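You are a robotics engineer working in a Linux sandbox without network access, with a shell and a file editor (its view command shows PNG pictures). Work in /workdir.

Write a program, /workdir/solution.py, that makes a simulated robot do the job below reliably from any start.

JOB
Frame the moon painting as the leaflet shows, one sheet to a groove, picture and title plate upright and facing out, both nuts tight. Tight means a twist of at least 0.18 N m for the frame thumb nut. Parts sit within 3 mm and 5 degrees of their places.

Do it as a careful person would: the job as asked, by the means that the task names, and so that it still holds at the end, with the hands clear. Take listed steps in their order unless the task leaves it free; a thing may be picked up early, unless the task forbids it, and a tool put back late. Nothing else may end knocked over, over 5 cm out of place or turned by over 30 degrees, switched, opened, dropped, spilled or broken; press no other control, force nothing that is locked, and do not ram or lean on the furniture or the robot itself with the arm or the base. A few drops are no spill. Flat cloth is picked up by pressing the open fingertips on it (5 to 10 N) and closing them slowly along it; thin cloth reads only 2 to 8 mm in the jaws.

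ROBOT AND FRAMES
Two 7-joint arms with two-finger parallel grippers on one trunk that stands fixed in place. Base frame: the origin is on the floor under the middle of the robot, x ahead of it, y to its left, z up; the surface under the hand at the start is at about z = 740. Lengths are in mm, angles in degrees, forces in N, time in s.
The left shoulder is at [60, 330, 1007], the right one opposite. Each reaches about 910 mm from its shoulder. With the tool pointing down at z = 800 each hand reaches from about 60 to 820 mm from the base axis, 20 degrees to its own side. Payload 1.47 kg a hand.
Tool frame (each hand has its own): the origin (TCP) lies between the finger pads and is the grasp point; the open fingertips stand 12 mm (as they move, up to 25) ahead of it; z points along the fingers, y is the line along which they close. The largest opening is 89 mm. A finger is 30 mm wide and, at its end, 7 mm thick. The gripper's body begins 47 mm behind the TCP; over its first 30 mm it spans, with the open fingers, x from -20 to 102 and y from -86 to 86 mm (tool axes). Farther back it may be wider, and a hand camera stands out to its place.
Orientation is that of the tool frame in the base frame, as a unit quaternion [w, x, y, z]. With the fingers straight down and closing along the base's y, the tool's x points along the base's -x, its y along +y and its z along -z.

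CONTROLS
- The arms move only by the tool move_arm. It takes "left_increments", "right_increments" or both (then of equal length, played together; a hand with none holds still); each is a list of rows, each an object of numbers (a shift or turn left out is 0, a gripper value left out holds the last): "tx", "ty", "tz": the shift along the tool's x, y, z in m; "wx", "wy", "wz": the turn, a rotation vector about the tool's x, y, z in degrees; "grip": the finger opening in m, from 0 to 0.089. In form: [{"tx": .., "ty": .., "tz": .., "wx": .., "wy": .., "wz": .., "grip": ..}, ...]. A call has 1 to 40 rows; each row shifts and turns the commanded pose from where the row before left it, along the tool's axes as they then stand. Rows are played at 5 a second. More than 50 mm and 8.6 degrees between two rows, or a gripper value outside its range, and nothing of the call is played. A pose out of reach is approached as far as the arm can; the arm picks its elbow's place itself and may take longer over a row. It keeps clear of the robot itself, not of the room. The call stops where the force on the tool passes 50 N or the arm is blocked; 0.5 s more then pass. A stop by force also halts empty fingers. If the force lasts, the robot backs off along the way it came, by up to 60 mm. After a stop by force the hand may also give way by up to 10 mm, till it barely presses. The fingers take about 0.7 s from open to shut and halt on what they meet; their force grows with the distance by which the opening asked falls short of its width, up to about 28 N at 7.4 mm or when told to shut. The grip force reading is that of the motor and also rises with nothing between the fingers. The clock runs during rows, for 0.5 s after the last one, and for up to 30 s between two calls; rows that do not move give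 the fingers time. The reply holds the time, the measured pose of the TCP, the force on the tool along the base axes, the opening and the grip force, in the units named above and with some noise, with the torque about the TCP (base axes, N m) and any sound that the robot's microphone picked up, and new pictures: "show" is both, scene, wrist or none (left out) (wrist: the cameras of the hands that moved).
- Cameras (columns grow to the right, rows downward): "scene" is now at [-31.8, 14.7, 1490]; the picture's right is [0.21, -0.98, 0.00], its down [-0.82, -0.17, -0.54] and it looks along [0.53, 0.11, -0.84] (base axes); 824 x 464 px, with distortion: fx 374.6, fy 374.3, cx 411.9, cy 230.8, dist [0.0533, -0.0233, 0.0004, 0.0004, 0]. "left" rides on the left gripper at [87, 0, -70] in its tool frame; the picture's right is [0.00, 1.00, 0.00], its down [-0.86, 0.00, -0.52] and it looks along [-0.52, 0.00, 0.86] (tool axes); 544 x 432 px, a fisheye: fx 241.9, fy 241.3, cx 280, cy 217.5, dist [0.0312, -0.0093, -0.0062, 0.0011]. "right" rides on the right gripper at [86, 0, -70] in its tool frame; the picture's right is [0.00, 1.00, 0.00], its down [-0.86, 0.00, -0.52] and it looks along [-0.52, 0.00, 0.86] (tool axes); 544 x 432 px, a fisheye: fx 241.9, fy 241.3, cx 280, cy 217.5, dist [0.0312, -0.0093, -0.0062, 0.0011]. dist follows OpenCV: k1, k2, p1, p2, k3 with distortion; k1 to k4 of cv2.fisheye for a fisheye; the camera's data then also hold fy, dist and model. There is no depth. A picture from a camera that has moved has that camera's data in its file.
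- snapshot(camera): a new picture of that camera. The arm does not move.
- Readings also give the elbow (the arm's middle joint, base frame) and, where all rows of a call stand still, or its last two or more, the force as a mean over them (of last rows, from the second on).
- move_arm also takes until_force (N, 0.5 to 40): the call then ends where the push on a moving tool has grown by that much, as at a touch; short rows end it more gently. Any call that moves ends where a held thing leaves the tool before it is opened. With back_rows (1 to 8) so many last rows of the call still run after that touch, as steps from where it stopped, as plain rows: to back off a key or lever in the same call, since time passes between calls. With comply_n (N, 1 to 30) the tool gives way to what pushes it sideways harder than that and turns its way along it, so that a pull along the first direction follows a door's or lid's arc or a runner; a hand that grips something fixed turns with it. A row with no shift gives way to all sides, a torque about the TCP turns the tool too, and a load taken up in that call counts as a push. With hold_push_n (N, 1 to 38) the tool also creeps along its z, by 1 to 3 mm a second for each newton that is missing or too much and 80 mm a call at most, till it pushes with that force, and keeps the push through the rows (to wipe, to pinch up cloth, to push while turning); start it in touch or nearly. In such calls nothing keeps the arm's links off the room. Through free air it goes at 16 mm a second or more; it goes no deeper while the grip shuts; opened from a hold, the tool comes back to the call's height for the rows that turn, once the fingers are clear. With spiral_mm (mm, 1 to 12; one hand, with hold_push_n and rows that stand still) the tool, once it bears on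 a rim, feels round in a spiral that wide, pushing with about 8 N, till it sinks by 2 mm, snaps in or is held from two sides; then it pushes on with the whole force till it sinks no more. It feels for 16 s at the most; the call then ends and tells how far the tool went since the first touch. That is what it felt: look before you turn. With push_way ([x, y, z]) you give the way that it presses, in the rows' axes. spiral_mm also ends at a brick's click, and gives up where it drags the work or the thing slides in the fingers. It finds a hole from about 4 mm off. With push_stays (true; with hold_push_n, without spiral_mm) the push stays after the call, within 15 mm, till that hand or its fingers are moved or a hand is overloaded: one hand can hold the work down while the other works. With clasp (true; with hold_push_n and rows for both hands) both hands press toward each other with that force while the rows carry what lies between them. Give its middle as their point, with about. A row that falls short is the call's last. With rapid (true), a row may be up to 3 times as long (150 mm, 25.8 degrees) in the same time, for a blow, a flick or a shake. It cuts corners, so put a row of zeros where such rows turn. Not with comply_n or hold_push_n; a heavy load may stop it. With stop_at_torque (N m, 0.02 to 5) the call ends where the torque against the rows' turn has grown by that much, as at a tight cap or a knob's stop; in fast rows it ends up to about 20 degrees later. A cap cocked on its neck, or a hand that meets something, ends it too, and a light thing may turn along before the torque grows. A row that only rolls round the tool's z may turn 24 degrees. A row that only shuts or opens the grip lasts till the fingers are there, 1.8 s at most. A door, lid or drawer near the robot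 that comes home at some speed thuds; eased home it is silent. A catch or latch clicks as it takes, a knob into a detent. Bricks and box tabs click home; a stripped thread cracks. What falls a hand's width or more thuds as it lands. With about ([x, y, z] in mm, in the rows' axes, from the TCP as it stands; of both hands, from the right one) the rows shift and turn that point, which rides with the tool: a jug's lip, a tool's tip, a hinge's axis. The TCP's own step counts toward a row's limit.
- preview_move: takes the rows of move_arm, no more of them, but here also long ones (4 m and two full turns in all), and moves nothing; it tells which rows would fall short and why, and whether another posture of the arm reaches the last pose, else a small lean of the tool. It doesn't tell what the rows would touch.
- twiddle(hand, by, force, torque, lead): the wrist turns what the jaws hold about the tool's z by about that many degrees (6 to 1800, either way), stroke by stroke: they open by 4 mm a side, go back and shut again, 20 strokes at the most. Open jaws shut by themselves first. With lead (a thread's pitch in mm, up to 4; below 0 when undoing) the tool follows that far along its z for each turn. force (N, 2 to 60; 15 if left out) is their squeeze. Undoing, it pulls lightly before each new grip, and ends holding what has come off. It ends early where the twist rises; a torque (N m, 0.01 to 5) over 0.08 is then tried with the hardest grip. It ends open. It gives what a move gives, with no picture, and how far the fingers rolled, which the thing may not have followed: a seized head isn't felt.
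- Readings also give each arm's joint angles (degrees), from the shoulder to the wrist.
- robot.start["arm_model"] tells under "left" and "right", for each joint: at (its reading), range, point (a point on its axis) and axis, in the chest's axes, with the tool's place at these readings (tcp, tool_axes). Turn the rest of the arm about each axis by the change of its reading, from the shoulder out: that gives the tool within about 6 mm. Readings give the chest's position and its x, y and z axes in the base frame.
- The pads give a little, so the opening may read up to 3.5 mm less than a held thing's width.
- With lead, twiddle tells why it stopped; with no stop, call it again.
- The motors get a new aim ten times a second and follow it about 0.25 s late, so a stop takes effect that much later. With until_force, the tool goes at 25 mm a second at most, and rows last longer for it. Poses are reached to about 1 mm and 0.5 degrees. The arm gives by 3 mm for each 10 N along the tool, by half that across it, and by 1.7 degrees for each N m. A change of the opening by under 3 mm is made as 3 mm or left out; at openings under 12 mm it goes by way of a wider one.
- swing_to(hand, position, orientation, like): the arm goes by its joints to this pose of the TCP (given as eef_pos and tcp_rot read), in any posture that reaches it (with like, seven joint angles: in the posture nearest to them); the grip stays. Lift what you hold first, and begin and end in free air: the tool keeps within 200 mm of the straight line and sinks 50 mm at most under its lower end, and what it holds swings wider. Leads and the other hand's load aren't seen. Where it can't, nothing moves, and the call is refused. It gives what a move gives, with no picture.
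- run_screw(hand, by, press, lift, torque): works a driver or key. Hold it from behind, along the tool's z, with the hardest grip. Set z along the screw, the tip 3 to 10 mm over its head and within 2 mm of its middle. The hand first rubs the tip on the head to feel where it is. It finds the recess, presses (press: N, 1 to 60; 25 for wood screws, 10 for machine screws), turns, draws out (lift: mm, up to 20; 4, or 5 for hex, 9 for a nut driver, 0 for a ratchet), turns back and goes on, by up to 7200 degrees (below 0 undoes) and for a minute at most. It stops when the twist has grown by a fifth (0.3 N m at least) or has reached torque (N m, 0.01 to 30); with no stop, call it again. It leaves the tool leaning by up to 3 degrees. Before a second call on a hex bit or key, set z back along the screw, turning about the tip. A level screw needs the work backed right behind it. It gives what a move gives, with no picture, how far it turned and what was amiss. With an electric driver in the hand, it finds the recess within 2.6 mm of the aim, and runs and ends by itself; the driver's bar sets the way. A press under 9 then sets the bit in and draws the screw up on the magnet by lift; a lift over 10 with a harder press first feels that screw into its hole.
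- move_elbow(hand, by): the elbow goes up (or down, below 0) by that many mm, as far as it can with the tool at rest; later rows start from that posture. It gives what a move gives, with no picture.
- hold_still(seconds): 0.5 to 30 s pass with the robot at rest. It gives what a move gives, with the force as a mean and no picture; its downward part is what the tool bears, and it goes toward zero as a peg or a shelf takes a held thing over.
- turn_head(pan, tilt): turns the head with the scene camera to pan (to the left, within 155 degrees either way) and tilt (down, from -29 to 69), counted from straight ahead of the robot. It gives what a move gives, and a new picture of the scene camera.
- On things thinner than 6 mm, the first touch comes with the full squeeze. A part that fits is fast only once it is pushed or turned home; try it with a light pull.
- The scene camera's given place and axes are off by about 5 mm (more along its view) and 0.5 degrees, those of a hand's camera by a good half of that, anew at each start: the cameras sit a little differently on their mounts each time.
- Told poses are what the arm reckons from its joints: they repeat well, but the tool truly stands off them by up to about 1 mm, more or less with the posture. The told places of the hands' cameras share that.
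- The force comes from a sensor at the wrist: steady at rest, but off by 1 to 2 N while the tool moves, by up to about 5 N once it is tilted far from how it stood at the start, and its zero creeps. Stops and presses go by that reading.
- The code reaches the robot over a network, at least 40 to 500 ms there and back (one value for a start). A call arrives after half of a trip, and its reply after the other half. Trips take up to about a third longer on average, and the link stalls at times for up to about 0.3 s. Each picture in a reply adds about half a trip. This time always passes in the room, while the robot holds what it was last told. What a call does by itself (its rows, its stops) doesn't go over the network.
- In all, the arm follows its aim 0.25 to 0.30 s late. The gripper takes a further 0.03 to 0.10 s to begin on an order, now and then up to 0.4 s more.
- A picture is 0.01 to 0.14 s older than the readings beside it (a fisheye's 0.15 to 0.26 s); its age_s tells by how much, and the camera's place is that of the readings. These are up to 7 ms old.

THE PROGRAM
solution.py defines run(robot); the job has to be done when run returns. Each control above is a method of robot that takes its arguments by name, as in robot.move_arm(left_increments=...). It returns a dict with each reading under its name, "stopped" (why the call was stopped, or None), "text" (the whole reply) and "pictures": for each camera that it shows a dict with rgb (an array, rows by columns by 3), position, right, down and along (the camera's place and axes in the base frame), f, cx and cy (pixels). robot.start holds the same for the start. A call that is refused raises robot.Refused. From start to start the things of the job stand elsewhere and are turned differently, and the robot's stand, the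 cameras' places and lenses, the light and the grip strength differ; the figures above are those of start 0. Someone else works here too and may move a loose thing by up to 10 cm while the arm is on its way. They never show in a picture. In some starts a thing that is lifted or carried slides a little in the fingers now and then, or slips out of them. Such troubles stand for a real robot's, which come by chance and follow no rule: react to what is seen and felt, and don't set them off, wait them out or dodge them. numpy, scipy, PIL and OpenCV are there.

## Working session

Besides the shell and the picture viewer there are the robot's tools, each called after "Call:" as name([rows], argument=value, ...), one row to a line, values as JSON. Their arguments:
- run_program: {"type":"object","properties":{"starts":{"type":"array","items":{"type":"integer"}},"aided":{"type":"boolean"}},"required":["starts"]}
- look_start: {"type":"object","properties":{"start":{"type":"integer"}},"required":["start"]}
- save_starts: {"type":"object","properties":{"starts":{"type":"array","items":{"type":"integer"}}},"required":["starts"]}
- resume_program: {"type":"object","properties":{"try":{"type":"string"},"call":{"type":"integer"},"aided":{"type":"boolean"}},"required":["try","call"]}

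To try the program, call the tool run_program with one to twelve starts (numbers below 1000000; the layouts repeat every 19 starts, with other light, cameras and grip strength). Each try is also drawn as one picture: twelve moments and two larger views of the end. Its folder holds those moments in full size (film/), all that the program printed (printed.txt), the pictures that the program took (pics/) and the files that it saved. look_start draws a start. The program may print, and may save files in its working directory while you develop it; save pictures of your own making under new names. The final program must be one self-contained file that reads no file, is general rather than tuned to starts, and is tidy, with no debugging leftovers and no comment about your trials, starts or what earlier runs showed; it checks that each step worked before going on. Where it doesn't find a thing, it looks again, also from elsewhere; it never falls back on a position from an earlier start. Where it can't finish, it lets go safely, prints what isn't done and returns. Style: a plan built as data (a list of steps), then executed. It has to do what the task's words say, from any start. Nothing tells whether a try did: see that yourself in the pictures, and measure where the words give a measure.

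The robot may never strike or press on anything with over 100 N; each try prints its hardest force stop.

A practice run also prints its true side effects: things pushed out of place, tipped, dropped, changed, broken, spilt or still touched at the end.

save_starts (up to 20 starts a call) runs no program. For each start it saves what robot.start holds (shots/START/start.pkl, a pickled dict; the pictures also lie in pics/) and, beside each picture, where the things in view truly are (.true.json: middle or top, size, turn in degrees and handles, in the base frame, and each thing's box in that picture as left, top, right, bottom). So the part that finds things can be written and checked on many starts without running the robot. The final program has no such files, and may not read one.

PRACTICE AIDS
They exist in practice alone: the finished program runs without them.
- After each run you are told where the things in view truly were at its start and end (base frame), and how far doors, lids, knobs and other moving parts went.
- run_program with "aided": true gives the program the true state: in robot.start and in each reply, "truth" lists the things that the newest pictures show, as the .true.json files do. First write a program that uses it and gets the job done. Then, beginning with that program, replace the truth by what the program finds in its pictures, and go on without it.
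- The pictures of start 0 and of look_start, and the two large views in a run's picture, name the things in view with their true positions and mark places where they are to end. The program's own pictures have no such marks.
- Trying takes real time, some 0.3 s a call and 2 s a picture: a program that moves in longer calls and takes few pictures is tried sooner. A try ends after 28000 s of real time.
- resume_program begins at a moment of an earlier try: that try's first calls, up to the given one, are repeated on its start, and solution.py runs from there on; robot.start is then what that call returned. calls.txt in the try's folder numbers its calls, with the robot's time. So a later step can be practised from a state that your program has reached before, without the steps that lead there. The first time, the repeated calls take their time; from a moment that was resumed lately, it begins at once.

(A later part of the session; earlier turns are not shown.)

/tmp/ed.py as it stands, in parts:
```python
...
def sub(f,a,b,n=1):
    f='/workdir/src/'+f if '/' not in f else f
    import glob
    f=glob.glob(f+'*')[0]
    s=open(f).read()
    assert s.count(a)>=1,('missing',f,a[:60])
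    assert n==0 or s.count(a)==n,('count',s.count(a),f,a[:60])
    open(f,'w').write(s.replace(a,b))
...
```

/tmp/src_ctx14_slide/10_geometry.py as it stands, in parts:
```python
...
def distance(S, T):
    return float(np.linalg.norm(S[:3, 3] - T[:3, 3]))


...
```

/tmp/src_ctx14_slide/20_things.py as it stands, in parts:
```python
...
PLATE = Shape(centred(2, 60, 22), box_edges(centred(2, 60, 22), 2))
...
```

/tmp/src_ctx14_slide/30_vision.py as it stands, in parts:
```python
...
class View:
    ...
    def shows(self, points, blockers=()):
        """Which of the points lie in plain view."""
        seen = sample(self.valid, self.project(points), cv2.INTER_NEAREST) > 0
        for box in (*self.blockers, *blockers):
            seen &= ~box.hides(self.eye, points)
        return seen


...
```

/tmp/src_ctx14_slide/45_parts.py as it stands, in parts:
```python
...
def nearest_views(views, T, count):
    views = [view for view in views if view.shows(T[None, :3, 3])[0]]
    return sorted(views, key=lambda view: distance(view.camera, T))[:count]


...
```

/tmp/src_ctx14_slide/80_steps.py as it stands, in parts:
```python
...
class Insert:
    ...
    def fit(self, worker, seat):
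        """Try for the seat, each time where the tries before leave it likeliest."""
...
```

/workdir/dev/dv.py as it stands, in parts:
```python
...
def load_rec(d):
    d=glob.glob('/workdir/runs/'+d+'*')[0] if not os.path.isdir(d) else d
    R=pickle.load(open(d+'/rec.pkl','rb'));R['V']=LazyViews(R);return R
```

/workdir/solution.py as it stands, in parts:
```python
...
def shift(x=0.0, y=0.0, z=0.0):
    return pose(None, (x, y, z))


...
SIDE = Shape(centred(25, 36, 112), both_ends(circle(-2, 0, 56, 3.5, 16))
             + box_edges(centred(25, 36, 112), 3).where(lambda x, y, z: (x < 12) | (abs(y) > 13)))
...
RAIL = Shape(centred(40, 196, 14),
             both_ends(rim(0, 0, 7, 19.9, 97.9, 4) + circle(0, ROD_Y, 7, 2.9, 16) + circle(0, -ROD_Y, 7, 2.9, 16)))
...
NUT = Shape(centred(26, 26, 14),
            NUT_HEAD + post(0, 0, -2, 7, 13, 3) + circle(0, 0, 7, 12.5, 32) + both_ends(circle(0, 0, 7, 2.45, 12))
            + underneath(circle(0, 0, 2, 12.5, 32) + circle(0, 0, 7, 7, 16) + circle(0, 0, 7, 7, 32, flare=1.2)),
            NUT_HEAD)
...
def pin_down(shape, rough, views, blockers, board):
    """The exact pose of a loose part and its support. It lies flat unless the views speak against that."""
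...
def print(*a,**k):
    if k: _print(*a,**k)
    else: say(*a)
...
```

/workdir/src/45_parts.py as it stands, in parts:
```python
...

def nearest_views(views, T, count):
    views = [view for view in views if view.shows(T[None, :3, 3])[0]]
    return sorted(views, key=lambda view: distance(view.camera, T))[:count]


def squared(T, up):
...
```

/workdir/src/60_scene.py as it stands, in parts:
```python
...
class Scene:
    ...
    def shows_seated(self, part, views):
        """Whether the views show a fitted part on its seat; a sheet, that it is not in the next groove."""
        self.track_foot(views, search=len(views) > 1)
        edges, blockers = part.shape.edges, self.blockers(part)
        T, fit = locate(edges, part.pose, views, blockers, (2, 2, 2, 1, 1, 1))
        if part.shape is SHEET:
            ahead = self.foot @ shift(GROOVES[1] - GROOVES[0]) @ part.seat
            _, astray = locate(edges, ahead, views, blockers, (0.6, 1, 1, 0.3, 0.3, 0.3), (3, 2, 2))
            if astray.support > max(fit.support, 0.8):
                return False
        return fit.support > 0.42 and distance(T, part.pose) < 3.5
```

```bash
cd /workdir && python3 - <<'E'
import sys; sys.path.insert(0,'dev')
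from ed import sub
sub('45','''def nearest_views(views, T, count):
    views = [view for view in views if view.shows(T[None, :3, 3])[0]]
    return sorted(views, key=lambda view: distance(view.camera, T))[:count]
''','''def nearest_views(views, T, count):
    """The views from nearest to a pose; of those that show it, if there are any."""
    showing = [view for view in views if view.shows(T[None, :3, 3])[0]]
    return sorted(showing or views, key=lambda view: distance(view.camera, T))[:max(count, 1)]
''')
sub('60','''        return fit.support > 0.42 and distance(T, part.pose) < 3.5''','''        return fit.support > (0.65 if part.shape is PLATE else 0.42) and distance(T, part.pose) < 3.5''')
E
diff -r src /tmp/src_ctx13b; dev/build.sh; sed -n 140,330p src/50_hand.py; cat dev/dv.py
```

```text
diff -r src/45_parts.py /tmp/src_ctx13b/45_parts.py
33,35c33,34
<     """The views from nearest to a pose; of those that show it, if there are any."""
<     showing = [view for view in views if view.shows(T[None, :3, 3])[0]]
<     return sorted(showing or views, key=lambda view: distance(view.camera, T))[:max(count, 1)]
---
>     views = [view for view in views if view.shows(T[None, :3, 3])[0]]
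>     return sorted(views, key=lambda view: distance(view.camera, T))[:count]
diff -r src/60_scene.py /tmp/src_ctx13b/60_scene.py
325c325
<         return fit.support > (0.65 if part.shape is PLATE else 0.42) and distance(T, part.pose) < 3.5
---
>         return fit.support > 0.42 and distance(T, part.pose) < 3.5
diff -r src/80_steps.py /tmp/src_ctx13b/80_steps.py
35,36c35,36
<     hover is the height over the seat at which it is lined up. aside is the shift along the foot's x
<     with which the hand's camera sees the foot past the part.
---
>     hover is the height over the seat at which it is lined up. aside is how far behind that the hand has to be
>     for its camera to see the frame past the part.
diff -r src/90_plan.py /tmp/src_ctx13b/90_plan.py
10c10
<     Insert('top rail', 'rail', shift(FRAME_X, 0, SIDE_TOP + 7), hover=35, turns=(0, 180), aside=-120),
---
>     Insert('top rail', 'rail', shift(FRAME_X, 0, SIDE_TOP + 7), hover=35, turns=(0, 180), aside=55),
2331 solution.py
        """One call to the robot. Gives why it stopped, or ''."""
        try:
            self.reply = getattr(self.robot, control)(**arguments)
        except self.robot.Refused as refusal:
            raise Trouble(f'the {self.name} arm refused a move: {refusal}') from None
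        self.aim, self.trust = self.pose, 1
        stopped = self.reply['stopped'] or ''
        if 'left the tool' in stopped or self.opening < self.least_opening:
            self.least_opening = -np.inf
            raise Slipped(f'it slipped out of the {self.name} hand')
        return stopped

    def play(self, rows, **options):
        return self.call('move_arm', **{f'{self.name}_increments': rows}, **options)

    def stay(self, rows, **options):
        """Play rows that leave the commanded pose as it is."""
        known = self.aim, self.trust
        if not self.play(rows, **options):
            self.aim, self.trust = known

    def look(self):
        self.stay([{}], show='wrist')
        return View(self.reply['pictures'][self.name], self.mount, self.opening, self.pose)

    def grip(self, opening):
        self.least_opening = -np.inf
        self.stay([{'grip': opening / 1000}, {}])

    def follow(self, poses, **options):
        """Pass through the poses. True if a touch (until_force) ended the move."""
        for first in range(0, len(poses), 40):
            start, trust, part = self.aim, self.trust, poses[first:first + 40]
            stopped = self.play(rows_through(start, part), **options)
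            if "on the row's line" in stopped:
                near, way = min(part, key=lambda T: distance(T, self.pose)), unit((part[-1] - start)[:3, 3])
                self.aim, self.trust = shift(*way * (way @ (self.pose - near)[:3, 3])) @ near, trust
            if 'as much as was asked' in stopped:
                return True
            if stopped or distance(self.pose, part[-1]) > 12 or angle(self.pose, part[-1]) > 4:
                raise Trouble(f'the {self.name} hand did not get to its pose {stopped}'.strip())
            if distance(self.pose, part[-1]) < 2.5 and angle(self.pose, part[-1]) < 1:
                self.trust = min(trust + 1, 6)
                self.aim = part[-1] @ nudge(step_of(inverse(part[-1]) @ self.pose) / self.trust)
        return False

    def move(self, T, step=40.0):
        self.follow(between(self.aim, T, step))

    def rise(self, T):
        """Go toward a pose higher up, as far as the arm can."""
        if stopped := self.play(rows_through(self.aim, between(self.aim, self.within_reach(T, 3), 15)[:40])):
            raise Trouble(f'the {self.name} hand cannot rise: {stopped}')

    def settle(self, T, **options):
        """Go exactly to a pose nearby. The arm falls short along its last way, so that way is straight down."""
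        return self.follow(between(self.aim, raised(T, 8), 15) + [raised(T, 4), T], **options)

    def touch(self, T, force, step=2.5):
        """Go toward T until something pushes back with the force. True if it did."""
        return self.follow(between(self.aim, T, step), until_force=force)

    def press(self, force, poses=(), **options):
        """Sink straight down until the tool bears with the force, and keep it so on the way through the poses."""
        rows = rows_through(self.aim, poses) or [{}] * 3
        self.play(rows, hold_push_n=float(force), push_way=list(-self.pose[2, :3]), **options)

    def swing_to_rest(self):
        like = [*self.posture, self.roll(self.rest)]
        self.call('swing_to', hand=self.name, position=self.rest[:3, 3].tolist(), orientation=quaternion(self.rest),
                  like=[float(joint) for joint in like])

    def ways(self, goal, boxes, obstacles, passed):
        """Clear ways to the goal for the boxes on the tool: up, across and down.

        On a long way across they also keep clear of the passed boxes.
        """
        start = self.aim
        ends = clearance([start, goal], boxes, obstacles)
        higher, extra = max(start[2, 3], goal[2, 3]), self.winding(start, goal, self.joints[6])
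        far = bool(offset(start, goal) > 40 or angle(start, goal) > 20 or extra)

        def over(T, height, slant):
            return self.within_reach(shift(*(height - T[2, 3]) * (Z - slant * T[:3, 2] * (1, 1, 0))) @ T, 6)

        for room, slant in itertools.product((25, 14, 6), (0, 0.7)):
            room_across = room if far else min(*ends - 1, room)
            for rise in range(0, 300, 20):
                up, down = over(start, higher + rise, slant), over(goal, higher + rise, slant)
                checks = ((between(start, up, 10), obstacles, min(ends[0] - 1, room)),
                          (between(up, down, 15, extra), obstacles + passed * far, room_across),
                          (between(down, goal, 10), obstacles, min(ends[1] - 1, room)))
                if all(clearance(poses, boxes, others).min() >= need for poses, others, need in checks):
                    yield between(start, up, 20), between(up, down, 35, extra), between(down, goal, 20)
                    break

    def travel(self, goal, obstacles, passed=(), load=()):
        """Go to the goal clear of the obstacles. False, with no move made, if there is no way."""
        for legs in self.ways(goal, gripper_boxes(self.opening) + list(load), obstacles, list(passed)):
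            if self.reaches(*legs):
                self.follow([T for leg in legs for T in leg])
                return True
        return False


import sys,glob,json,pickle,os
src=''.join(open(f).read() for f in sorted(glob.glob(os.environ.get('SRC','/workdir/src')+'/*.py')))
exec(compile(src,'src','exec'))
_View=View
class View(_View):
    def __init__(s,picture,mount=None,opening=None,tool=None):
        if mount is not None and tool is None: tool=camera_pose(picture)@inverse(mount.told)
        _View.__init__(s,picture,mount,opening,tool);s.opening=opening
np.set_printoptions(precision=2,suppress=True,linewidth=170)
def loadpic(png):
    d=json.load(open(png.replace('.png','.json')));d['rgb']=cv2.imread(png)[:,:,::-1].copy();return d
def qpose(r,h):
    q=r[h+'_tcp_rot'];return pose(Rotation.from_quat([q[1],q[2],q[3],q[0]]).as_matrix(),r[h+'_eef_pos'])
def tile(ims,cols):
    H=max(i.shape[0] for i in ims);W=max(i.shape[1] for i in ims)
    rows=(len(ims)+cols-1)//cols
    M=np.zeros((rows*H,cols*W,3),np.uint8)
    for k,i in enumerate(ims):
        if i.ndim==2: i=np.dstack([i]*3)
        M[k//cols*H:k//cols*H+i.shape[0],k%cols*W:k%cols*W+i.shape[1]]=i
    return M
def draw(view,terms=(),x=None,sc=2,crop=None,pts=None):
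    im=cv2.resize(view.rgb[:,:,::-1],None,fx=sc,fy=sc,interpolation=cv2.INTER_CUBIC)
    for t in terms:
        if t.view is not view: continue
        px=view.pixels(place(t.where(x),t.points));m=t.misses(x)
        for p,mm,s in zip(px,m,t.strength):
            c=(0,255,0) if abs(mm)<0.9 and s>0.3 else (0,0,255)
            cv2.circle(im,tuple(int(round(a)) for a in (p+0.5)*sc-0.5),1 if sc>1.5 else 0,c,-1)
    if pts is not None:
        for p in view.project(pts): cv2.circle(im,tuple(int(round(a)) for a in (p+0.5)*sc-0.5),1 if sc>1.5 else 0,(255,0,255),-1)
    if crop: im=im[int(crop[1]*sc):int(crop[3]*sc),int(crop[0]*sc):int(crop[2]*sc)]
    return im
def ortho(view,T,ur,vr,sc=10,gr=5,gamma=0.7):
    U,V=np.meshgrid(np.arange(ur[0],ur[1],1/sc),np.arange(vr[0],vr[1],1/sc))
    m=view.project(place(T,np.stack([U,V,0*U],-1))).astype(np.float32)
    im=cv2.remap(view.rgb,m[...,0],m[...,1],cv2.INTER_CUBIC)[:,:,::-1].copy()
    im=(255*(im/255.)**gamma).astype(np.uint8)
    if gr:
        for a in np.arange(np.ceil(ur[0]/gr)*gr,ur[1],gr):
            for b in np.arange(np.ceil(vr[0]/gr)*gr,vr[1],gr):
                cv2.circle(im,(int(round((a-ur[0])*sc)),int(round((b-vr[0])*sc))),1,(0,255,0),-1)
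            cv2.putText(im,'%d'%a,(int((a-ur[0])*sc)-6,10),0,0.35,(0,255,255),1)
        for b in np.arange(np.ceil(vr[0]/gr)*gr,vr[1],gr): cv2.putText(im,'%d'%b,(0,int((b-vr[0])*sc)+4),0,0.35,(0,255,255),1)
    return im
def load_survey(d):
    S=pickle.load(open(d+'/survey.pkl','rb'))
    Ms={}
    for h,T in S['mounts'].items():
        m=Mount.__new__(Mount);m.told=T;m.error=np.eye(4);Ms[h]=m
    V=[View(p,Ms.get(h),o) for h,p,o in S['views']]
    return V,Ms,S['truth']
def tpose(t,dy=90): return level(*t['centre'],t['yaw']+dy)
def named(tr,n): return [t for t in tr if t['name']==n]
def P4(a): return level(a[0],a[1],a[2],a[3])
def edge_offsets(terms,x,minn=20,tol=1.8):
    import collections
    acc=collections.defaultdict(list)
    for t in terms:
        m=t.misses(x);T=t.where(x);base=t.view.pixels(place(T,t.points))
        D=np.stack([((t.view.pixels(place(T,t.points+0.1*e))-base)*t.normals).sum(1)/0.1 for e in np.eye(3)],1)
        for p,mm,dd,s in zip(t.points,m,D,t.strength):
            ax=np.abs(dd).argmin() if np.abs(dd).min()<0.02 else None
            i=np.abs(t.edges.rows[:,:3]-p).sum(1).argmin(); ax=np.abs(t.edges.rows[i,3:6]).argmax()
            if s>.5 and abs(mm)<tol: acc[(getattr(t,'tag',''),'xyz'[ax],tuple(float(round(v,2)) for v in np.delete(p,ax)))].append(np.r_[np.delete(dd,ax),-mm])
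    for k in sorted(acc):
        a=np.array(acc[k])
        if len(a)<minn: continue
        w=np.ones(len(a))
        for it in range(5):
            N=a[:,:2].T@(a[:,:2]*w[:,None])+0.3*np.eye(2);s=np.linalg.solve(N,a[:,:2].T@(w*a[:,2]));r=a[:,:2]@s-a[:,2];w=1/(1+(r/0.5)**2)
        print(k,len(a),'->',np.array(k[2])+s,'+-',0.4*np.sqrt(np.diag(np.linalg.inv(N))),'rms %.2f'%np.median(np.abs(r)))
def layout(s):
    th={}
    for c in ['scene','left','right']:
        for t in json.load(open(f'/workdir/shots/{s%19}/pics/000_{c}.true.json'))['things']: th[(t['name'],tuple(t['centre']))]=t
    return list(th.values())
_ls=load_survey
def load_survey(d):
    V,Ms,_=_ls(d);return V,Ms,layout(int(d.split('start')[1]))
SURVEYS={int(d.split('start')[1]):d for d in sorted(glob.glob('/workdir/runs/02[12]_start*'))}
def calibrated(s,redo=False):
    d=SURVEYS[s];V,Ms,tr=load_survey(d);W=[v for v in V if v.mount]
    if redo or not os.path.exists(d+'/cal.pkl'):
        B0=find_board(W);B,F,sup=calibrate(W,B0)
        pickle.dump((B,F,sup,{k:m.error for k,m in Ms.items()},B0),open(d+'/cal.pkl','wb'))
    B,F,sup,E,B0=pickle.load(open(d+'/cal.pkl','rb'))
    for k in E: Ms[k].error=E[k]
    return dict(V=W,Ms=Ms,tr=tr,B=B,F=F,sup=sup,B0=B0,scene=V[0])
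def xyz(T): return np.r_[T[:3,3],heading(T[:3,0])]
def why(w,part,T,opening,heights):
    poses=[backed_off(T,h) for h in heights];boxes=gripper_boxes(opening);obs=w.scene.obstacles(part)+w.scene.grounds()
    g=np.array([[clearance(poses,[b],[o]).min() for o in obs] for b in boxes]);i,j=np.unravel_index(g.argmin(),g.shape)
    return 'gap %.1f box %d vs %s at %s'%(g.min(),i,(2*obs[j].half).round(),(inverse(w.scene.board)@obs[j].middle)[:3,3].round())
class LazyViews:
    def __init__(s,R): s.R=R;s.Ms={};s.c={}
    def __len__(s): return len(s.R['pics'])
    def __getitem__(s,n):
        if isinstance(n,slice): return [s[i] for i in range(*n.indices(len(s)))]
        if n not in s.c:
            if len(s.c)>40: s.c.pop(next(iter(s.c)))
            p=s.R['pics'][n]
            if p['hand'] not in s.Ms:
                m=Mount.__new__(Mount);m.told=p['told'];m.error=s.R['errors'][p['hand']];s.Ms[p['hand']]=m
            pic=dict(p['picture']);pic['rgb']=cv2.imdecode(pic['rgb'],1)
            v=View(pic,s.Ms[p['hand']],p['opening'],p.get('tool'));v.n=n;v.truth=p['truth'];v.why=p['why'];v.t=p['t'];v.hand=p['hand'];s.c[n]=v
        return s.c[n]
def load_rec(d):
    d=glob.glob('/workdir/runs/'+d+'*')[0] if not os.path.isdir(d) else d
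    R=pickle.load(open(d+'/rec.pkl','rb'));R['V']=LazyViews(R);return R
```

```bash
cd /workdir && cat > /tmp/t_empty.py <<'E'
exec(open('/workdir/dev/dv.py').read())
R=load_rec('046_start124');V=R['V'][97:100];B=R['board']
for shape in (NUT,PLATE,SIDE,RAIL):
    T=B@shift(-900,900,8)
    near=nearest_views(V,T,6)
    print(len(near),[bool(v.shows(T[None,:3,3])[0]) for v in V],pin_down(shape,T,near,[],B)[1])
E
python3 /tmp/t_empty.py; python3 -m pyflakes solution.py 2>&1 | head; awk 'length>120' solution.py | wc -l; grep -n -i "truth\|open(\|pickle\|debug\|TODO" solution.py; md5sum solution.py; cp -r src /tmp/src_ctx15a; cp solution.py /tmp/solution_ctx15a.py
```

```text
3 [False, False, False] 0.0
3 [False, False, False] 0.0
3 [False, False, False] 0.0
3 [False, False, False] 0.0
python3.13: No module named pyflakes
0
898c49d73a0a1a7ea4b4ba78e91f9177  solution.py
```

Call:
run_program(starts=[127,128,129,130,131,132,133,134,135,136,137,138])

```text
start 127: the program ran to its end; ended at 964 s after 345 calls; force stops 0; side effects: none; picture: runs/047_start127/film.png
truly, at the start (base frame, mm): frame foot middle [423.0, 167.0, 829.0], turned -91.0 degrees; grooved frame side middle [538.0, 200.0, 808.0], turned -111.0 degrees; grooved frame side middle [501.0, 118.0, 808.0], turned -35.0 degrees; backing board middle [456.0, 457.0, 808.0], turned -91.0 degrees; moon painting middle [343.0, -121.0, 808.0], turned -91.0 degrees; window mount middle [356.0, 459.0, 808.0], turned -91.0 degrees; acrylic pane middle [449.0, -123.0, 808.0], turned -91.0 degrees; frame top rail middle [308.0, 170.0, 759.0], turned -91.0 degrees; title plate middle [274.0, -19.0, 767.0], turned -91.0 degrees; frame thumb nut middle [376.0, 334.0, 759.0], turned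 -91.0 degrees; frame thumb nut middle [245.0, 229.0, 759.0], turned 141.0 degrees; picture frame board middle [393.0, 168.0, 757.0], turned -91.0 degrees; picture frame leaflet middle [712.0, 218.0, 873.0], turned -93.0 degrees
truly, at the end (base frame, mm): frame foot middle [423.0, 168.0, 829.0], turned -91.0 degrees; grooved frame side middle [429.0, 87.0, 824.0], turned 89.0 degrees; grooved frame side middle [433.0, 250.0, 824.0], turned -91.0 degrees; moon painting middle [434.0, 168.0, 826.0], turned -91.0 degrees; window mount middle [428.0, 168.0, 826.0], turned -91.0 degrees; acrylic pane middle [421.0, 168.0, 826.0], turned -91.0 degrees; frame top rail middle [431.0, 167.0, 887.0], turned -91.0 degrees; title plate middle [391.0, 170.0, 779.0], turned -92.0 degrees; frame thumb nut middle [429.0, 85.0, 901.0], turned 61.0 degrees; frame thumb nut middle [433.0, 252.0, 901.0], turned 137.0 degrees
top rail: it slipped out of the left hand; looking again.

start 128: the program ran to its end; ended at 976 s after 304 calls; force stops 0; side effects: none; picture: runs/047_start128/film.png
truly, at the start (base frame, mm): frame foot middle [415.0, 104.0, 829.0], turned -90.0 degrees; grooved frame side middle [498.0, 385.0, 808.0], turned -120.0 degrees; grooved frame side middle [393.0, -64.0, 808.0], turned -113.0 degrees; backing board middle [443.0, 394.0, 808.0], turned -90.0 degrees; moon painting middle [342.0, -186.0, 808.0], turned -90.0 degrees; window mount middle [343.0, 394.0, 808.0], turned -90.0 degrees; acrylic pane middle [447.0, -186.0, 808.0], turned -90.0 degrees; frame top rail middle [294.0, 64.0, 759.0], turned -97.0 degrees; title plate middle [270.0, -86.0, 767.0], turned -90.0 degrees; frame thumb nut middle [316.0, 195.0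, 759.0], turned 134.0 degrees; frame thumb nut middle [531.0, 95.0, 759.0], turned -118.0 degrees; picture frame board middle [385.0, 104.0, 757.0], turned -90.0 degrees; picture frame leaflet middle [699.0, 115.0, 873.0], turned -96.0 degrees
truly, at the end (base frame, mm): frame foot middle [417.0, 103.0, 829.0], turned -91.0 degrees; grooved frame side middle [423.0, 21.0, 824.0], turned 89.0 degrees; grooved frame side middle [427.0, 184.0, 824.0], turned -91.0 degrees; moon painting middle [428.0, 103.0, 826.0], turned -91.0 degrees; window mount middle [422.0, 102.0, 826.0], turned -92.0 degrees; acrylic pane middle [416.0, 104.0, 826.0], turned -91.0 degrees; frame top rail middle [426.0, 103.0, 887.0], turned -91.0 degrees; title plate middle [385.0, 104.0, 779.0], turned -91.0 degrees; frame thumb nut middle [427.0, 186.0, 901.0], turned 122.0 degrees; frame thumb nut middle [423.0, 19.0, 901.0], turned -118.0 degrees

start 129: the program ran to its end; ended at 1064 s after 398 calls; force stops 0; side effects: none; picture: runs/047_start129/film.png
truly, at the start (base frame, mm): frame foot middle [470.0, 101.0, 829.0], turned -88.0 degrees; grooved frame side middle [335.0, 397.0, 808.0], turned -164.0 degrees; grooved frame side middle [293.0, 10.0, 808.0], turned 100.0 degrees; backing board middle [487.0, 392.0, 808.0], turned -88.0 degrees; moon painting middle [407.0, -192.0, 808.0], turned -88.0 degrees; window mount middle [387.0, 388.0, 808.0], turned -88.0 degrees; acrylic pane middle [513.0, -188.0, 808.0], turned -88.0 degrees; frame top rail middle [350.0, 130.0, 759.0], turned 91.0 degrees; title plate middle [332.0, -94.0, 767.0], turned -88.0 degrees; frame thumb nut middle [453.0, 257.0, 759.0], turned 9.0 degrees; frame thumb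 nut middle [412.0, -43.0, 759.0], turned 63.0 degrees; picture frame board middle [440.0, 100.0, 757.0], turned -88.0 degrees
truly, at the end (base frame, mm): frame foot middle [474.0, 100.0, 829.0], turned -90.0 degrees; grooved frame side middle [482.0, 181.0, 824.0], turned -90.0 degrees; grooved frame side middle [482.0, 18.0, 824.0], turned 90.0 degrees; moon painting middle [485.0, 100.0, 826.0], turned -90.0 degrees; window mount middle [479.0, 99.0, 826.0], turned -90.0 degrees; acrylic pane middle [472.0, 100.0, 826.0], turned -90.0 degrees; frame top rail middle [482.0, 100.0, 887.0], turned 90.0 degrees; title plate middle [442.0, 100.0, 779.0], turned -90.0 degrees; frame thumb nut middle [482.0, 16.0, 901.0], turned -38.0 degrees; frame thumb nut middle [482.0, 183.0, 901.0], turned -90.0 degrees
painting: it slipped out of the right hand; looking again.

start 130: the program ran to its end; ended at 1187 s after 440 calls; force stops 0; side effects: none; picture: runs/047_start130/film.png
truly, at the start (base frame, mm): frame foot middle [515.0, 110.0, 829.0], turned -90.0 degrees; grooved frame side middle [720.0, -72.0, 758.0], turned -97.0 degrees; grooved frame side middle [634.0, 207.0, 808.0], turned -100.0 degrees; backing board middle [542.0, 400.0, 808.0], turned -90.0 degrees; moon painting middle [442.0, -180.0, 808.0], turned -90.0 degrees; window mount middle [442.0, 400.0, 808.0], turned -90.0 degrees; acrylic pane middle [547.0, -180.0, 808.0], turned -90.0 degrees; frame top rail middle [392.0, 63.0, 759.0], turned -68.0 degrees; title plate middle [370.0, -80.0, 767.0], turned -90.0 degrees; frame thumb nut middle [376.0, 276.0, 759.0], turned 80.0 degrees; frame thumb nut middle [313.0, 215.0, 750.0], turned 16.0 degrees; picture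 frame board middle [485.0, 110.0, 757.0], turned -90.0 degrees; picture frame leaflet middle [780.0, 217.0, 873.0], turned -87.0 degrees
truly, at the end (base frame, mm): frame foot middle [516.0, 110.0, 829.0], turned -90.0 degrees; grooved frame side middle [524.0, 29.0, 824.0], turned 90.0 degrees; grooved frame side middle [524.0, 192.0, 824.0], turned -90.0 degrees; moon painting middle [528.0, 109.0, 826.0], turned -90.0 degrees; window mount middle [521.0, 110.0, 826.0], turned -90.0 degrees; acrylic pane middle [514.0, 111.0, 826.0], turned -90.0 degrees; frame top rail middle [524.0, 110.0, 887.0], turned -90.0 degrees; title plate middle [484.0, 111.0, 779.0], turned -90.0 degrees; frame thumb nut middle [524.0, 194.0, 901.0], turned 65.0 degrees; frame thumb nut middle [524.0, 27.0, 901.0], turned 75.0 degrees

start 131: the program ran to its end; ended at 969 s after 359 calls; force stops 0; side effects: none; picture: runs/047_start131/film.png
truly, at the start (base frame, mm): frame foot middle [470.0, 149.0, 829.0], turned -90.0 degrees; grooved frame side middle [580.0, 404.0, 808.0], turned -59.0 degrees; grooved frame side middle [581.0, 161.0, 808.0], turned -143.0 degrees; backing board middle [495.0, 439.0, 808.0], turned -90.0 degrees; moon painting middle [400.0, -142.0, 808.0], turned -90.0 degrees; window mount middle [395.0, 438.0, 808.0], turned -90.0 degrees; acrylic pane middle [505.0, -141.0, 808.0], turned -90.0 degrees; frame top rail middle [352.0, 134.0, 759.0], turned 104.0 degrees; title plate middle [327.0, -42.0, 767.0], turned -90.0 degrees; frame thumb nut middle [371.0, 324.0, 759.0], turned 23.0 degrees; frame thumb nut middle [382.0, -26.0, 759.0], turned 144.0 degrees; picture frame board middle [440.0, 149.0, 757.0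], turned -90.0 degrees
truly, at the end (base frame, mm): frame foot middle [471.0, 148.0, 829.0], turned -90.0 degrees; grooved frame side middle [478.0, 230.0, 824.0], turned -89.0 degrees; grooved frame side middle [479.0, 67.0, 824.0], turned 91.0 degrees; moon painting middle [481.0, 148.0, 826.0], turned -90.0 degrees; window mount middle [476.0, 149.0, 826.0], turned -90.0 degrees; acrylic pane middle [468.0, 147.0, 826.0], turned -90.0 degrees; frame top rail middle [478.0, 149.0, 887.0], turned 90.0 degrees; title plate middle [438.0, 149.0, 779.0], turned -90.0 degrees; frame thumb nut middle [478.0, 232.0, 901.0], turned 7.0 degrees; frame thumb nut middle [479.0, 65.0, 901.0], turned 142.0 degrees
top rail: the rail is not where it was; looking again.

start 132: the program ran to its end; ended at 979 s after 325 calls; force stops 0; side effects: none; picture: runs/047_start132/film.png
truly, at the start (base frame, mm): frame foot middle [513.0, 141.0, 829.0], turned -90.0 degrees; grooved frame side middle [332.0, 396.0, 808.0], turned 31.0 degrees; grooved frame side middle [620.0, 94.0, 808.0], turned 133.0 degrees; backing board middle [539.0, 431.0, 808.0], turned -90.0 degrees; moon painting middle [441.0, -149.0, 808.0], turned -90.0 degrees; window mount middle [440.0, 431.0, 808.0], turned -90.0 degrees; acrylic pane middle [546.0, -149.0, 808.0], turned -90.0 degrees; frame top rail middle [374.0, 110.0, 759.0], turned 85.0 degrees; title plate middle [369.0, -49.0, 767.0], turned -90.0 degrees; frame thumb nut middle [391.0, 313.0, 759.0], turned 27.0 degrees; frame thumb nut middle [616.0, -14.0, 759.0], turned 121.0 degrees; picture frame board middle [483.0, 141.0, 757.0], turned -90.0 degrees
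truly, at the end (base frame, mm): frame foot middle [513.0, 142.0, 829.0], turned -89.0 degrees; grooved frame side middle [520.0, 224.0, 824.0], turned -90.0 degrees; grooved frame side middle [522.0, 61.0, 824.0], turned 91.0 degrees; moon painting middle [524.0, 143.0, 826.0], turned -89.0 degrees; window mount middle [518.0, 143.0, 826.0], turned -89.0 degrees; acrylic pane middle [511.0, 143.0, 826.0], turned -89.0 degrees; frame top rail middle [521.0, 142.0, 887.0], turned 91.0 degrees; title plate middle [481.0, 142.0, 779.0], turned -89.0 degrees; frame thumb nut middle [520.0, 226.0, 901.0], turned 12.0 degrees; frame thumb nut middle [522.0, 59.0, 901.0], turned 11.0 degrees

start 133: the program ran to its end; ended at 2230 s after 927 calls; force stops 0; side effects: none; picture: runs/047_start133/film.png
truly, at the start (base frame, mm): frame foot middle [422.0, 89.0, 829.0], turned -89.0 degrees; grooved frame side middle [595.0, 52.0, 791.0], turned 90.0 degrees; grooved frame side middle [597.0, -87.0, 789.0], turned 1.0 degrees; backing board middle [445.0, 379.0, 808.0], turned -89.0 degrees; moon painting middle [353.0, -202.0, 808.0], turned -89.0 degrees; window mount middle [345.0, 378.0, 808.0], turned -89.0 degrees; acrylic pane middle [458.0, -201.0, 808.0], turned -89.0 degrees; frame top rail middle [283.0, 79.0, 759.0], turned 92.0 degrees; title plate middle [279.0, -103.0, 767.0], turned -89.0 degrees; frame thumb nut middle [318.0, 220.0, 759.0], turned 105.0 degrees; frame thumb nut middle [487.0, -101.0, 759.0], turned 19.0 degrees; picture frame board middle [392.0, 88.0, 757.0], turned -89.0 degrees; picture frame leaflet middle [710.0, 122.0, 873.0], turned -93.0 degrees
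truly, at the end (base frame, mm): frame foot middle [428.0, 96.0, 829.0], turned -92.0 degrees; grooved frame side middle [439.0, 177.0, 824.0], turned -92.0 degrees; grooved frame side middle [433.0, 14.0, 824.0], turned 88.0 degrees; moon painting middle [439.0, 96.0, 826.0], turned -92.0 degrees; window mount middle [433.0, 96.0, 826.0], turned -92.0 degrees; acrylic pane middle [426.0, 96.0, 826.0], turned -92.0 degrees; frame top rail middle [436.0, 96.0, 887.0], turned 88.0 degrees; title plate middle [396.0, 98.0, 779.0], turned -92.0 degrees; frame thumb nut middle [439.0, 179.0, 901.0], turned 86.0 degrees; frame thumb nut middle [433.0, 12.0, 901.0], turned -109.0 degrees
pane: it slipped out of the right hand; looking again.
top rail: it slipped out of the left hand; looking again.
left nut: it slipped out of the left hand; looking again.
right nut: it slipped out of the right hand; looking again.
right nut: it slipped out of the right hand; looking again.

start 134: the program ran to its end; ended at 905 s after 298 calls; force stops 0; side effects: none; picture: runs/047_start134/film.png
truly, at the start (base frame, mm): frame foot middle [570.0, 110.0, 829.0], turned -92.0 degrees; grooved frame side middle [397.0, 174.0, 808.0], turned 112.0 degrees; grooved frame side middle [400.0, 85.0, 808.0], turned 5.0 degrees; backing board middle [605.0, 399.0, 808.0], turned -92.0 degrees; moon painting middle [489.0, -178.0, 808.0], turned -92.0 degrees; window mount middle [505.0, 402.0, 808.0], turned -92.0 degrees; acrylic pane middle [595.0, -180.0, 808.0], turned -92.0 degrees; frame top rail middle [455.0, 113.0, 759.0], turned -92.0 degrees; title plate middle [420.0, -76.0, 767.0], turned -92.0 degrees; frame thumb nut middle [570.0, 280.0, 759.0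], turned 95.0 degrees; frame thumb nut middle [478.0, -33.0, 759.0], turned -145.0 degrees; picture frame board middle [540.0, 111.0, 757.0], turned -92.0 degrees
truly, at the end (base frame, mm): frame foot middle [571.0, 110.0, 829.0], turned -93.0 degrees; grooved frame side middle [583.0, 191.0, 824.0], turned -93.0 degrees; grooved frame side middle [575.0, 28.0, 824.0], turned 88.0 degrees; moon painting middle [583.0, 109.0, 826.0], turned -93.0 degrees; window mount middle [576.0, 109.0, 826.0], turned -93.0 degrees; acrylic pane middle [569.0, 111.0, 826.0], turned -93.0 degrees; frame top rail middle [580.0, 110.0, 887.0], turned -93.0 degrees; title plate middle [539.0, 112.0, 779.0], turned -93.0 degrees; frame thumb nut middle [583.0, 193.0, 901.0], turned -134.0 degrees; frame thumb nut middle [575.0, 27.0, 901.0], turned 95.0 degrees

start 135: the program ran to its end; ended at 1016 s after 370 calls; force stops 0; side effects: none; picture: runs/047_start135/film.png
truly, at the start (base frame, mm): frame foot middle [464.0, 81.0, 829.0], turned -91.0 degrees; grooved frame side middle [653.0, -74.0, 788.0], turned 175.0 degrees; grooved frame side middle [437.0, -93.0, 808.0], turned 142.0 degrees; backing board middle [495.0, 371.0, 808.0], turned -91.0 degrees; moon painting middle [387.0, -208.0, 808.0], turned -91.0 degrees; window mount middle [395.0, 372.0, 808.0], turned -91.0 degrees; acrylic pane middle [492.0, -209.0, 808.0], turned -91.0 degrees; frame top rail middle [349.0, 83.0, 759.0], turned -91.0 degrees; title plate middle [316.0, -107.0, 767.0], turned -91.0 degrees; frame thumb nut middle [449.0, 223.0, 759.0], turned -109.0 degrees; frame thumb nut middle [574.0, 10.0, 759.0], turned 177.0 degrees; picture frame board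 middle [434.0, 82.0, 757.0], turned -91.0 degrees; picture frame leaflet middle [782.0, 74.0, 873.0], turned -99.0 degrees
truly, at the end (base frame, mm): frame foot middle [466.0, 85.0, 829.0], turned -90.0 degrees; grooved frame side middle [473.0, 3.0, 824.0], turned 90.0 degrees; grooved frame side middle [475.0, 166.0, 824.0], turned -90.0 degrees; moon painting middle [478.0, 84.0, 826.0], turned -90.0 degrees; window mount middle [471.0, 84.0, 826.0], turned -90.0 degrees; acrylic pane middle [465.0, 84.0, 826.0], turned -91.0 degrees; frame top rail middle [474.0, 84.0, 887.0], turned -90.0 degrees; title plate middle [434.0, 85.0, 779.0], turned -90.0 degrees; frame thumb nut middle [474.0, 1.0, 901.0], turned -1.0 degrees; frame thumb nut middle [475.0, 168.0, 901.0], turned -104.0 degrees

start 136: the program ran to its end; ended at 1084 s after 371 calls; force stops 0; side effects: none; picture: runs/047_start136/film.png
truly, at the start (base frame, mm): frame foot middle [471.0, 204.0, 829.0], turned -90.0 degrees; grooved frame side middle [579.0, 298.0, 808.0], turned -168.0 degrees; grooved frame side middle [441.0, 25.0, 808.0], turned 64.0 degrees; backing board middle [501.0, 494.0, 808.0], turned -90.0 degrees; moon painting middle [396.0, -85.0, 808.0], turned -90.0 degrees; window mount middle [401.0, 495.0, 808.0], turned -90.0 degrees; acrylic pane middle [501.0, -86.0, 808.0], turned -90.0 degrees; frame top rail middle [356.0, 205.0, 759.0], turned -90.0 degrees; title plate middle [325.0, 15.0, 767.0], turned -90.0 degrees; frame thumb nut middle [384.0, 350.0, 759.0], turned -100.0 degrees; frame thumb nut middle [290.0, 97.0, 759.0], turned -7.0 degrees; picture frame board middle [441.0, 204.0, 757.0], turned -90.0 degrees;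 picture frame leaflet middle [762.0, 257.0, 873.0], turned -88.0 degrees
truly, at the end (base frame, mm): frame foot middle [472.0, 205.0, 829.0], turned -91.0 degrees; grooved frame side middle [481.0, 286.0, 824.0], turned -91.0 degrees; grooved frame side middle [479.0, 123.0, 824.0], turned 89.0 degrees; moon painting middle [483.0, 205.0, 826.0], turned -91.0 degrees; window mount middle [477.0, 204.0, 826.0], turned -91.0 degrees; acrylic pane middle [470.0, 205.0, 826.0], turned -91.0 degrees; frame top rail middle [480.0, 205.0, 887.0], turned 89.0 degrees; title plate middle [440.0, 206.0, 779.0], turned -91.0 degrees; frame thumb nut middle [481.0, 289.0, 901.0], turned -75.0 degrees; frame thumb nut middle [479.0, 122.0, 901.0], turned -34.0 degrees

start 137: the program ran to its end; ended at 1032 s after 338 calls; force stops 0; side effects: none; picture: runs/047_start137/film.png
truly, at the start (base frame, mm): frame foot middle [465.0, 110.0, 829.0], turned -90.0 degrees; grooved frame side middle [563.0, 323.0, 808.0], turned 174.0 degrees; grooved frame side middle [499.0, -65.0, 808.0], turned 6.0 degrees; backing board middle [492.0, 400.0, 808.0], turned -90.0 degrees; moon painting middle [392.0, -180.0, 808.0], turned -90.0 degrees; window mount middle [392.0, 400.0, 808.0], turned -90.0 degrees; acrylic pane middle [497.0, -180.0, 808.0], turned -90.0 degrees; frame top rail middle [370.0, 76.0, 759.0], turned -94.0 degrees; title plate middle [320.0, -80.0, 767.0], turned -90.0 degrees; frame thumb nut middle [414.0, 284.0, 759.0], turned -105.0 degrees; frame thumb nut middle [263.0, -30.0, 749.0], turned -72.0 degrees; picture frame board middle [435.0, 110.0, 757.0], turned -90.0 degrees; picture frame leaflet middle [795.0, 113.0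, 873.0], turned -106.0 degrees
truly, at the end (base frame, mm): frame foot middle [467.0, 112.0, 829.0], turned -90.0 degrees; grooved frame side middle [475.0, 193.0, 824.0], turned -90.0 degrees; grooved frame side middle [475.0, 30.0, 824.0], turned 90.0 degrees; moon painting middle [478.0, 112.0, 826.0], turned -90.0 degrees; window mount middle [472.0, 112.0, 826.0], turned -90.0 degrees; acrylic pane middle [465.0, 111.0, 826.0], turned -90.0 degrees; frame top rail middle [475.0, 112.0, 887.0], turned -90.0 degrees; title plate middle [435.0, 111.0, 779.0], turned -90.0 degrees; frame thumb nut middle [475.0, 195.0, 901.0], turned -132.0 degrees; frame thumb nut middle [475.0, 28.0, 901.0], turned 11.0 degrees

start 138: the program ran to its end; ended at 1019 s after 366 calls; force stops 0; side effects: none; picture: runs/047_start138/film.png
truly, at the start (base frame, mm): frame foot middle [456.0, 88.0, 829.0], turned -90.0 degrees; grooved frame side middle [299.0, 312.0, 808.0], turned 98.0 degrees; grooved frame side middle [576.0, 124.0, 808.0], turned 85.0 degrees; backing board middle [485.0, 378.0, 808.0], turned -90.0 degrees; moon painting middle [380.0, -201.0, 808.0], turned -90.0 degrees; window mount middle [385.0, 379.0, 808.0], turned -90.0 degrees; acrylic pane middle [486.0, -202.0, 808.0], turned -90.0 degrees; frame top rail middle [341.0, 89.0, 759.0], turned -90.0 degrees; title plate middle [309.0, -101.0, 767.0], turned -90.0 degrees; frame thumb nut middle [364.0, 235.0, 759.0], turned -34.0 degrees; frame thumb nut middle [258.0, 76.0, 753.0], turned -34.0 degrees; picture frame board middle [426.0, 88.0, 757.0], turned -90.0 degrees; picture frame leaflet middle [740.0, 118.0, 873.0], turned -91.0 degrees
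truly, at the end (base frame, mm): frame foot middle [457.0, 90.0, 829.0], turned -90.0 degrees; grooved frame side middle [465.0, 171.0, 824.0], turned -90.0 degrees; grooved frame side middle [465.0, 8.0, 824.0], turned 90.0 degrees; moon painting middle [468.0, 89.0, 826.0], turned -90.0 degrees; window mount middle [461.0, 89.0, 826.0], turned -90.0 degrees; acrylic pane middle [455.0, 89.0, 826.0], turned -90.0 degrees; frame top rail middle [465.0, 89.0, 887.0], turned -90.0 degrees; title plate middle [425.0, 90.0, 779.0], turned -90.0 degrees; frame thumb nut middle [465.0, 173.0, 901.0], turned -56.0 degrees; frame thumb nut middle [465.0, 6.0, 901.0], turned -177.0 degrees
```

```bash
cd /workdir && md5sum solution.py runs/047_start*/solution.py | awk '{print $1}' | sort | uniq -c; ls runs/047_start133 runs/047_start133/film; cat /tmp/rel.py; for d in runs/047_*; do echo "$d: $(tr '\n' '|' < $d/printed.txt)"; done
```

```text
     13 898c49d73a0a1a7ea4b4ba78e91f9177
runs/047_start133:
calls.txt
film
film.png
pics
printed.txt
solution.py

runs/047_start133/film:
00_0s.png
01_50s.png
02_124s.png
03_184s.png
04_299s.png
05_490s.png
06_762s.png
07_996s.png
08_1231s.png
09_1494s.png
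10_1849s.png
11_2230s.png
import numpy as np
# foot x,y,turn ; parts
D={
115:((570,110,-92),dict(sl=(581,191,-92),sr=(575,28,87),paint=(581,110,-92),mount=(575,110,-92),pane=(568,111,-92),rail=(578,110,-92),plate=(538,111,-92),nl=(581,193,None),nr=(575,26,None)),(570,110)),
116:((457,76,-92),dict(sl=(468,157,-92),sr=(462,-6,88),paint=(469,76,-92),mount=(463,76,-92),pane=(456,77,-92),rail=(465,75,-92),plate=(425,78,-92),nl=(468,159,None),nr=(462,-7,None)),(464,81)),
117:((472,205,-91),dict(sl=(481,286,-91),sr=(479,123,89),paint=(483,205,-91),mount=(477,204,-91),pane=(470,204,-91),rail=(480,204,89),plate=(440,206,-91),nl=(481,288,None),nr=(479,121,None)),(471,204)),
118:((462,112,-92),dict(sl=(473,193,-92),sr=(467,30,88),paint=(473,112,-92),mount=(467,112,-92),pane=(460,111,-92),rail=(470,112,-92),plate=(431,114,-92),nl=(473,195,None),nr=(468,29,None)),(465,110)),
119:((457,87,-90),dict(sl=(465,168,-90),sr=(465,6,90),paint=(468,87,-90),mount=(462,88,-90),pane=(455,86,-90),rail=(466,87,-90),plate=(425,87,-90),nl=(465,170,None),nr=(465,3,None)),(456,88)),
120:((517,166,-89),dict(sl=(523,248,-89),sr=(526,85,91),paint=(528,166,-89),mount=(522,166,-89),pane=(515,166,-89),rail=(525,166,-89),plate=(485,166,-89),nl=(523,250,None),nr=(526,83,None)),(516,165)),
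121:((512,217,-91),dict(sl=(522,298,-91),sr=(518,135,89),paint=(523,218,-91),mount=(516,217,-92),pane=(510,217,-91),rail=(520,216,89),plate=(480,217,-91),nl=(522,300,None),nr=(518,134,None)),(515,218)),
122:((413,160,-91),dict(sl=(422,242,-90),sr=(421,78,90),paint=(424,160,-91),mount=(418,159,-91),pane=(412,160,-91),rail=(421,160,89),plate=(382,160,-90),nl=(422,243,None),nr=(421,76,None)),(412,159)),
123:((521,134,-94),dict(sl=(535,215,-95),sr=(524,52,86),paint=(533,134,-94),mount=(526,133,-94),pane=(519,135,-94),rail=(530,134,-94),plate=(490,136,-94),nl=(535,217,None),nr=(523,50,None)),(520,135)),
124:((513,128,-91),dict(sl=(522,209,-92),sr=(519,47,89),paint=(524,127,-91),mount=(518,128,-91),pane=(511,128,-91),rail=(521,128,89),plate=(480,129,-91),nl=(522,211,None),nr=(519,44,None)),(513,130)),
125:((528,263,-89),dict(sl=(535,344,-89),sr=(537,182,90),paint=(539,263,-89),mount=(533,263,-89),pane=(526,263,-89),rail=(535,263,91),plate=(496,263,-89),nl=(535,346,None),nr=(537,179,None)),(526,264)),
126:((411,254,-93),dict(sl=(423,335,-92),sr=(415,172,87),paint=(423,253,-93),mount=(415,253,-93),pane=(409,253,-93),rail=(419,254,-93),plate=(379,255,-93),nl=(423,337,None),nr=(415,170,None)),(410,253)),
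}
rows={}
for s,(f,p,f0) in D.items():
    a=np.radians(f[2]+90);R=np.array([[np.cos(a),np.sin(a)],[-np.sin(a),np.cos(a)]])
    print(s,'foot moved %.1f'%np.hypot(f[0]-f0[0],f[1]-f0[1]),' '.join('%s(%.0f,%.0f)'%(k,*(R@(np.array(v[:2])-f[:2]))) for k,v in p.items()))
    for k,v in p.items(): rows.setdefault(k,[]).append(R@(np.array(v[:2])-f[:2]))
for k,v in rows.items():
    v=np.array(v);m=np.median(v,0);print(k,m.round(1),'max dev %.1f'%np.linalg.norm(v-m,axis=1).max())
runs/047_start127: top rail: it slipped out of the left hand; looking again.|
runs/047_start128: 
runs/047_start129: painting: it slipped out of the right hand; looking again.|
runs/047_start130: 
runs/047_start131: top rail: the rail is not where it was; looking again.|
runs/047_start132: 
runs/047_start133: pane: it slipped out of the right hand; looking again.|top rail: it slipped out of the left hand; looking again.|left nut: it slipped out of the left hand; looking again.|right nut: it slipped out of the right hand; looking again.|right nut: it slipped out of the right hand; looking again.|
runs/047_start134: 
runs/047_start135: 
runs/047_start136: 
runs/047_start137: 
runs/047_start138: 
```

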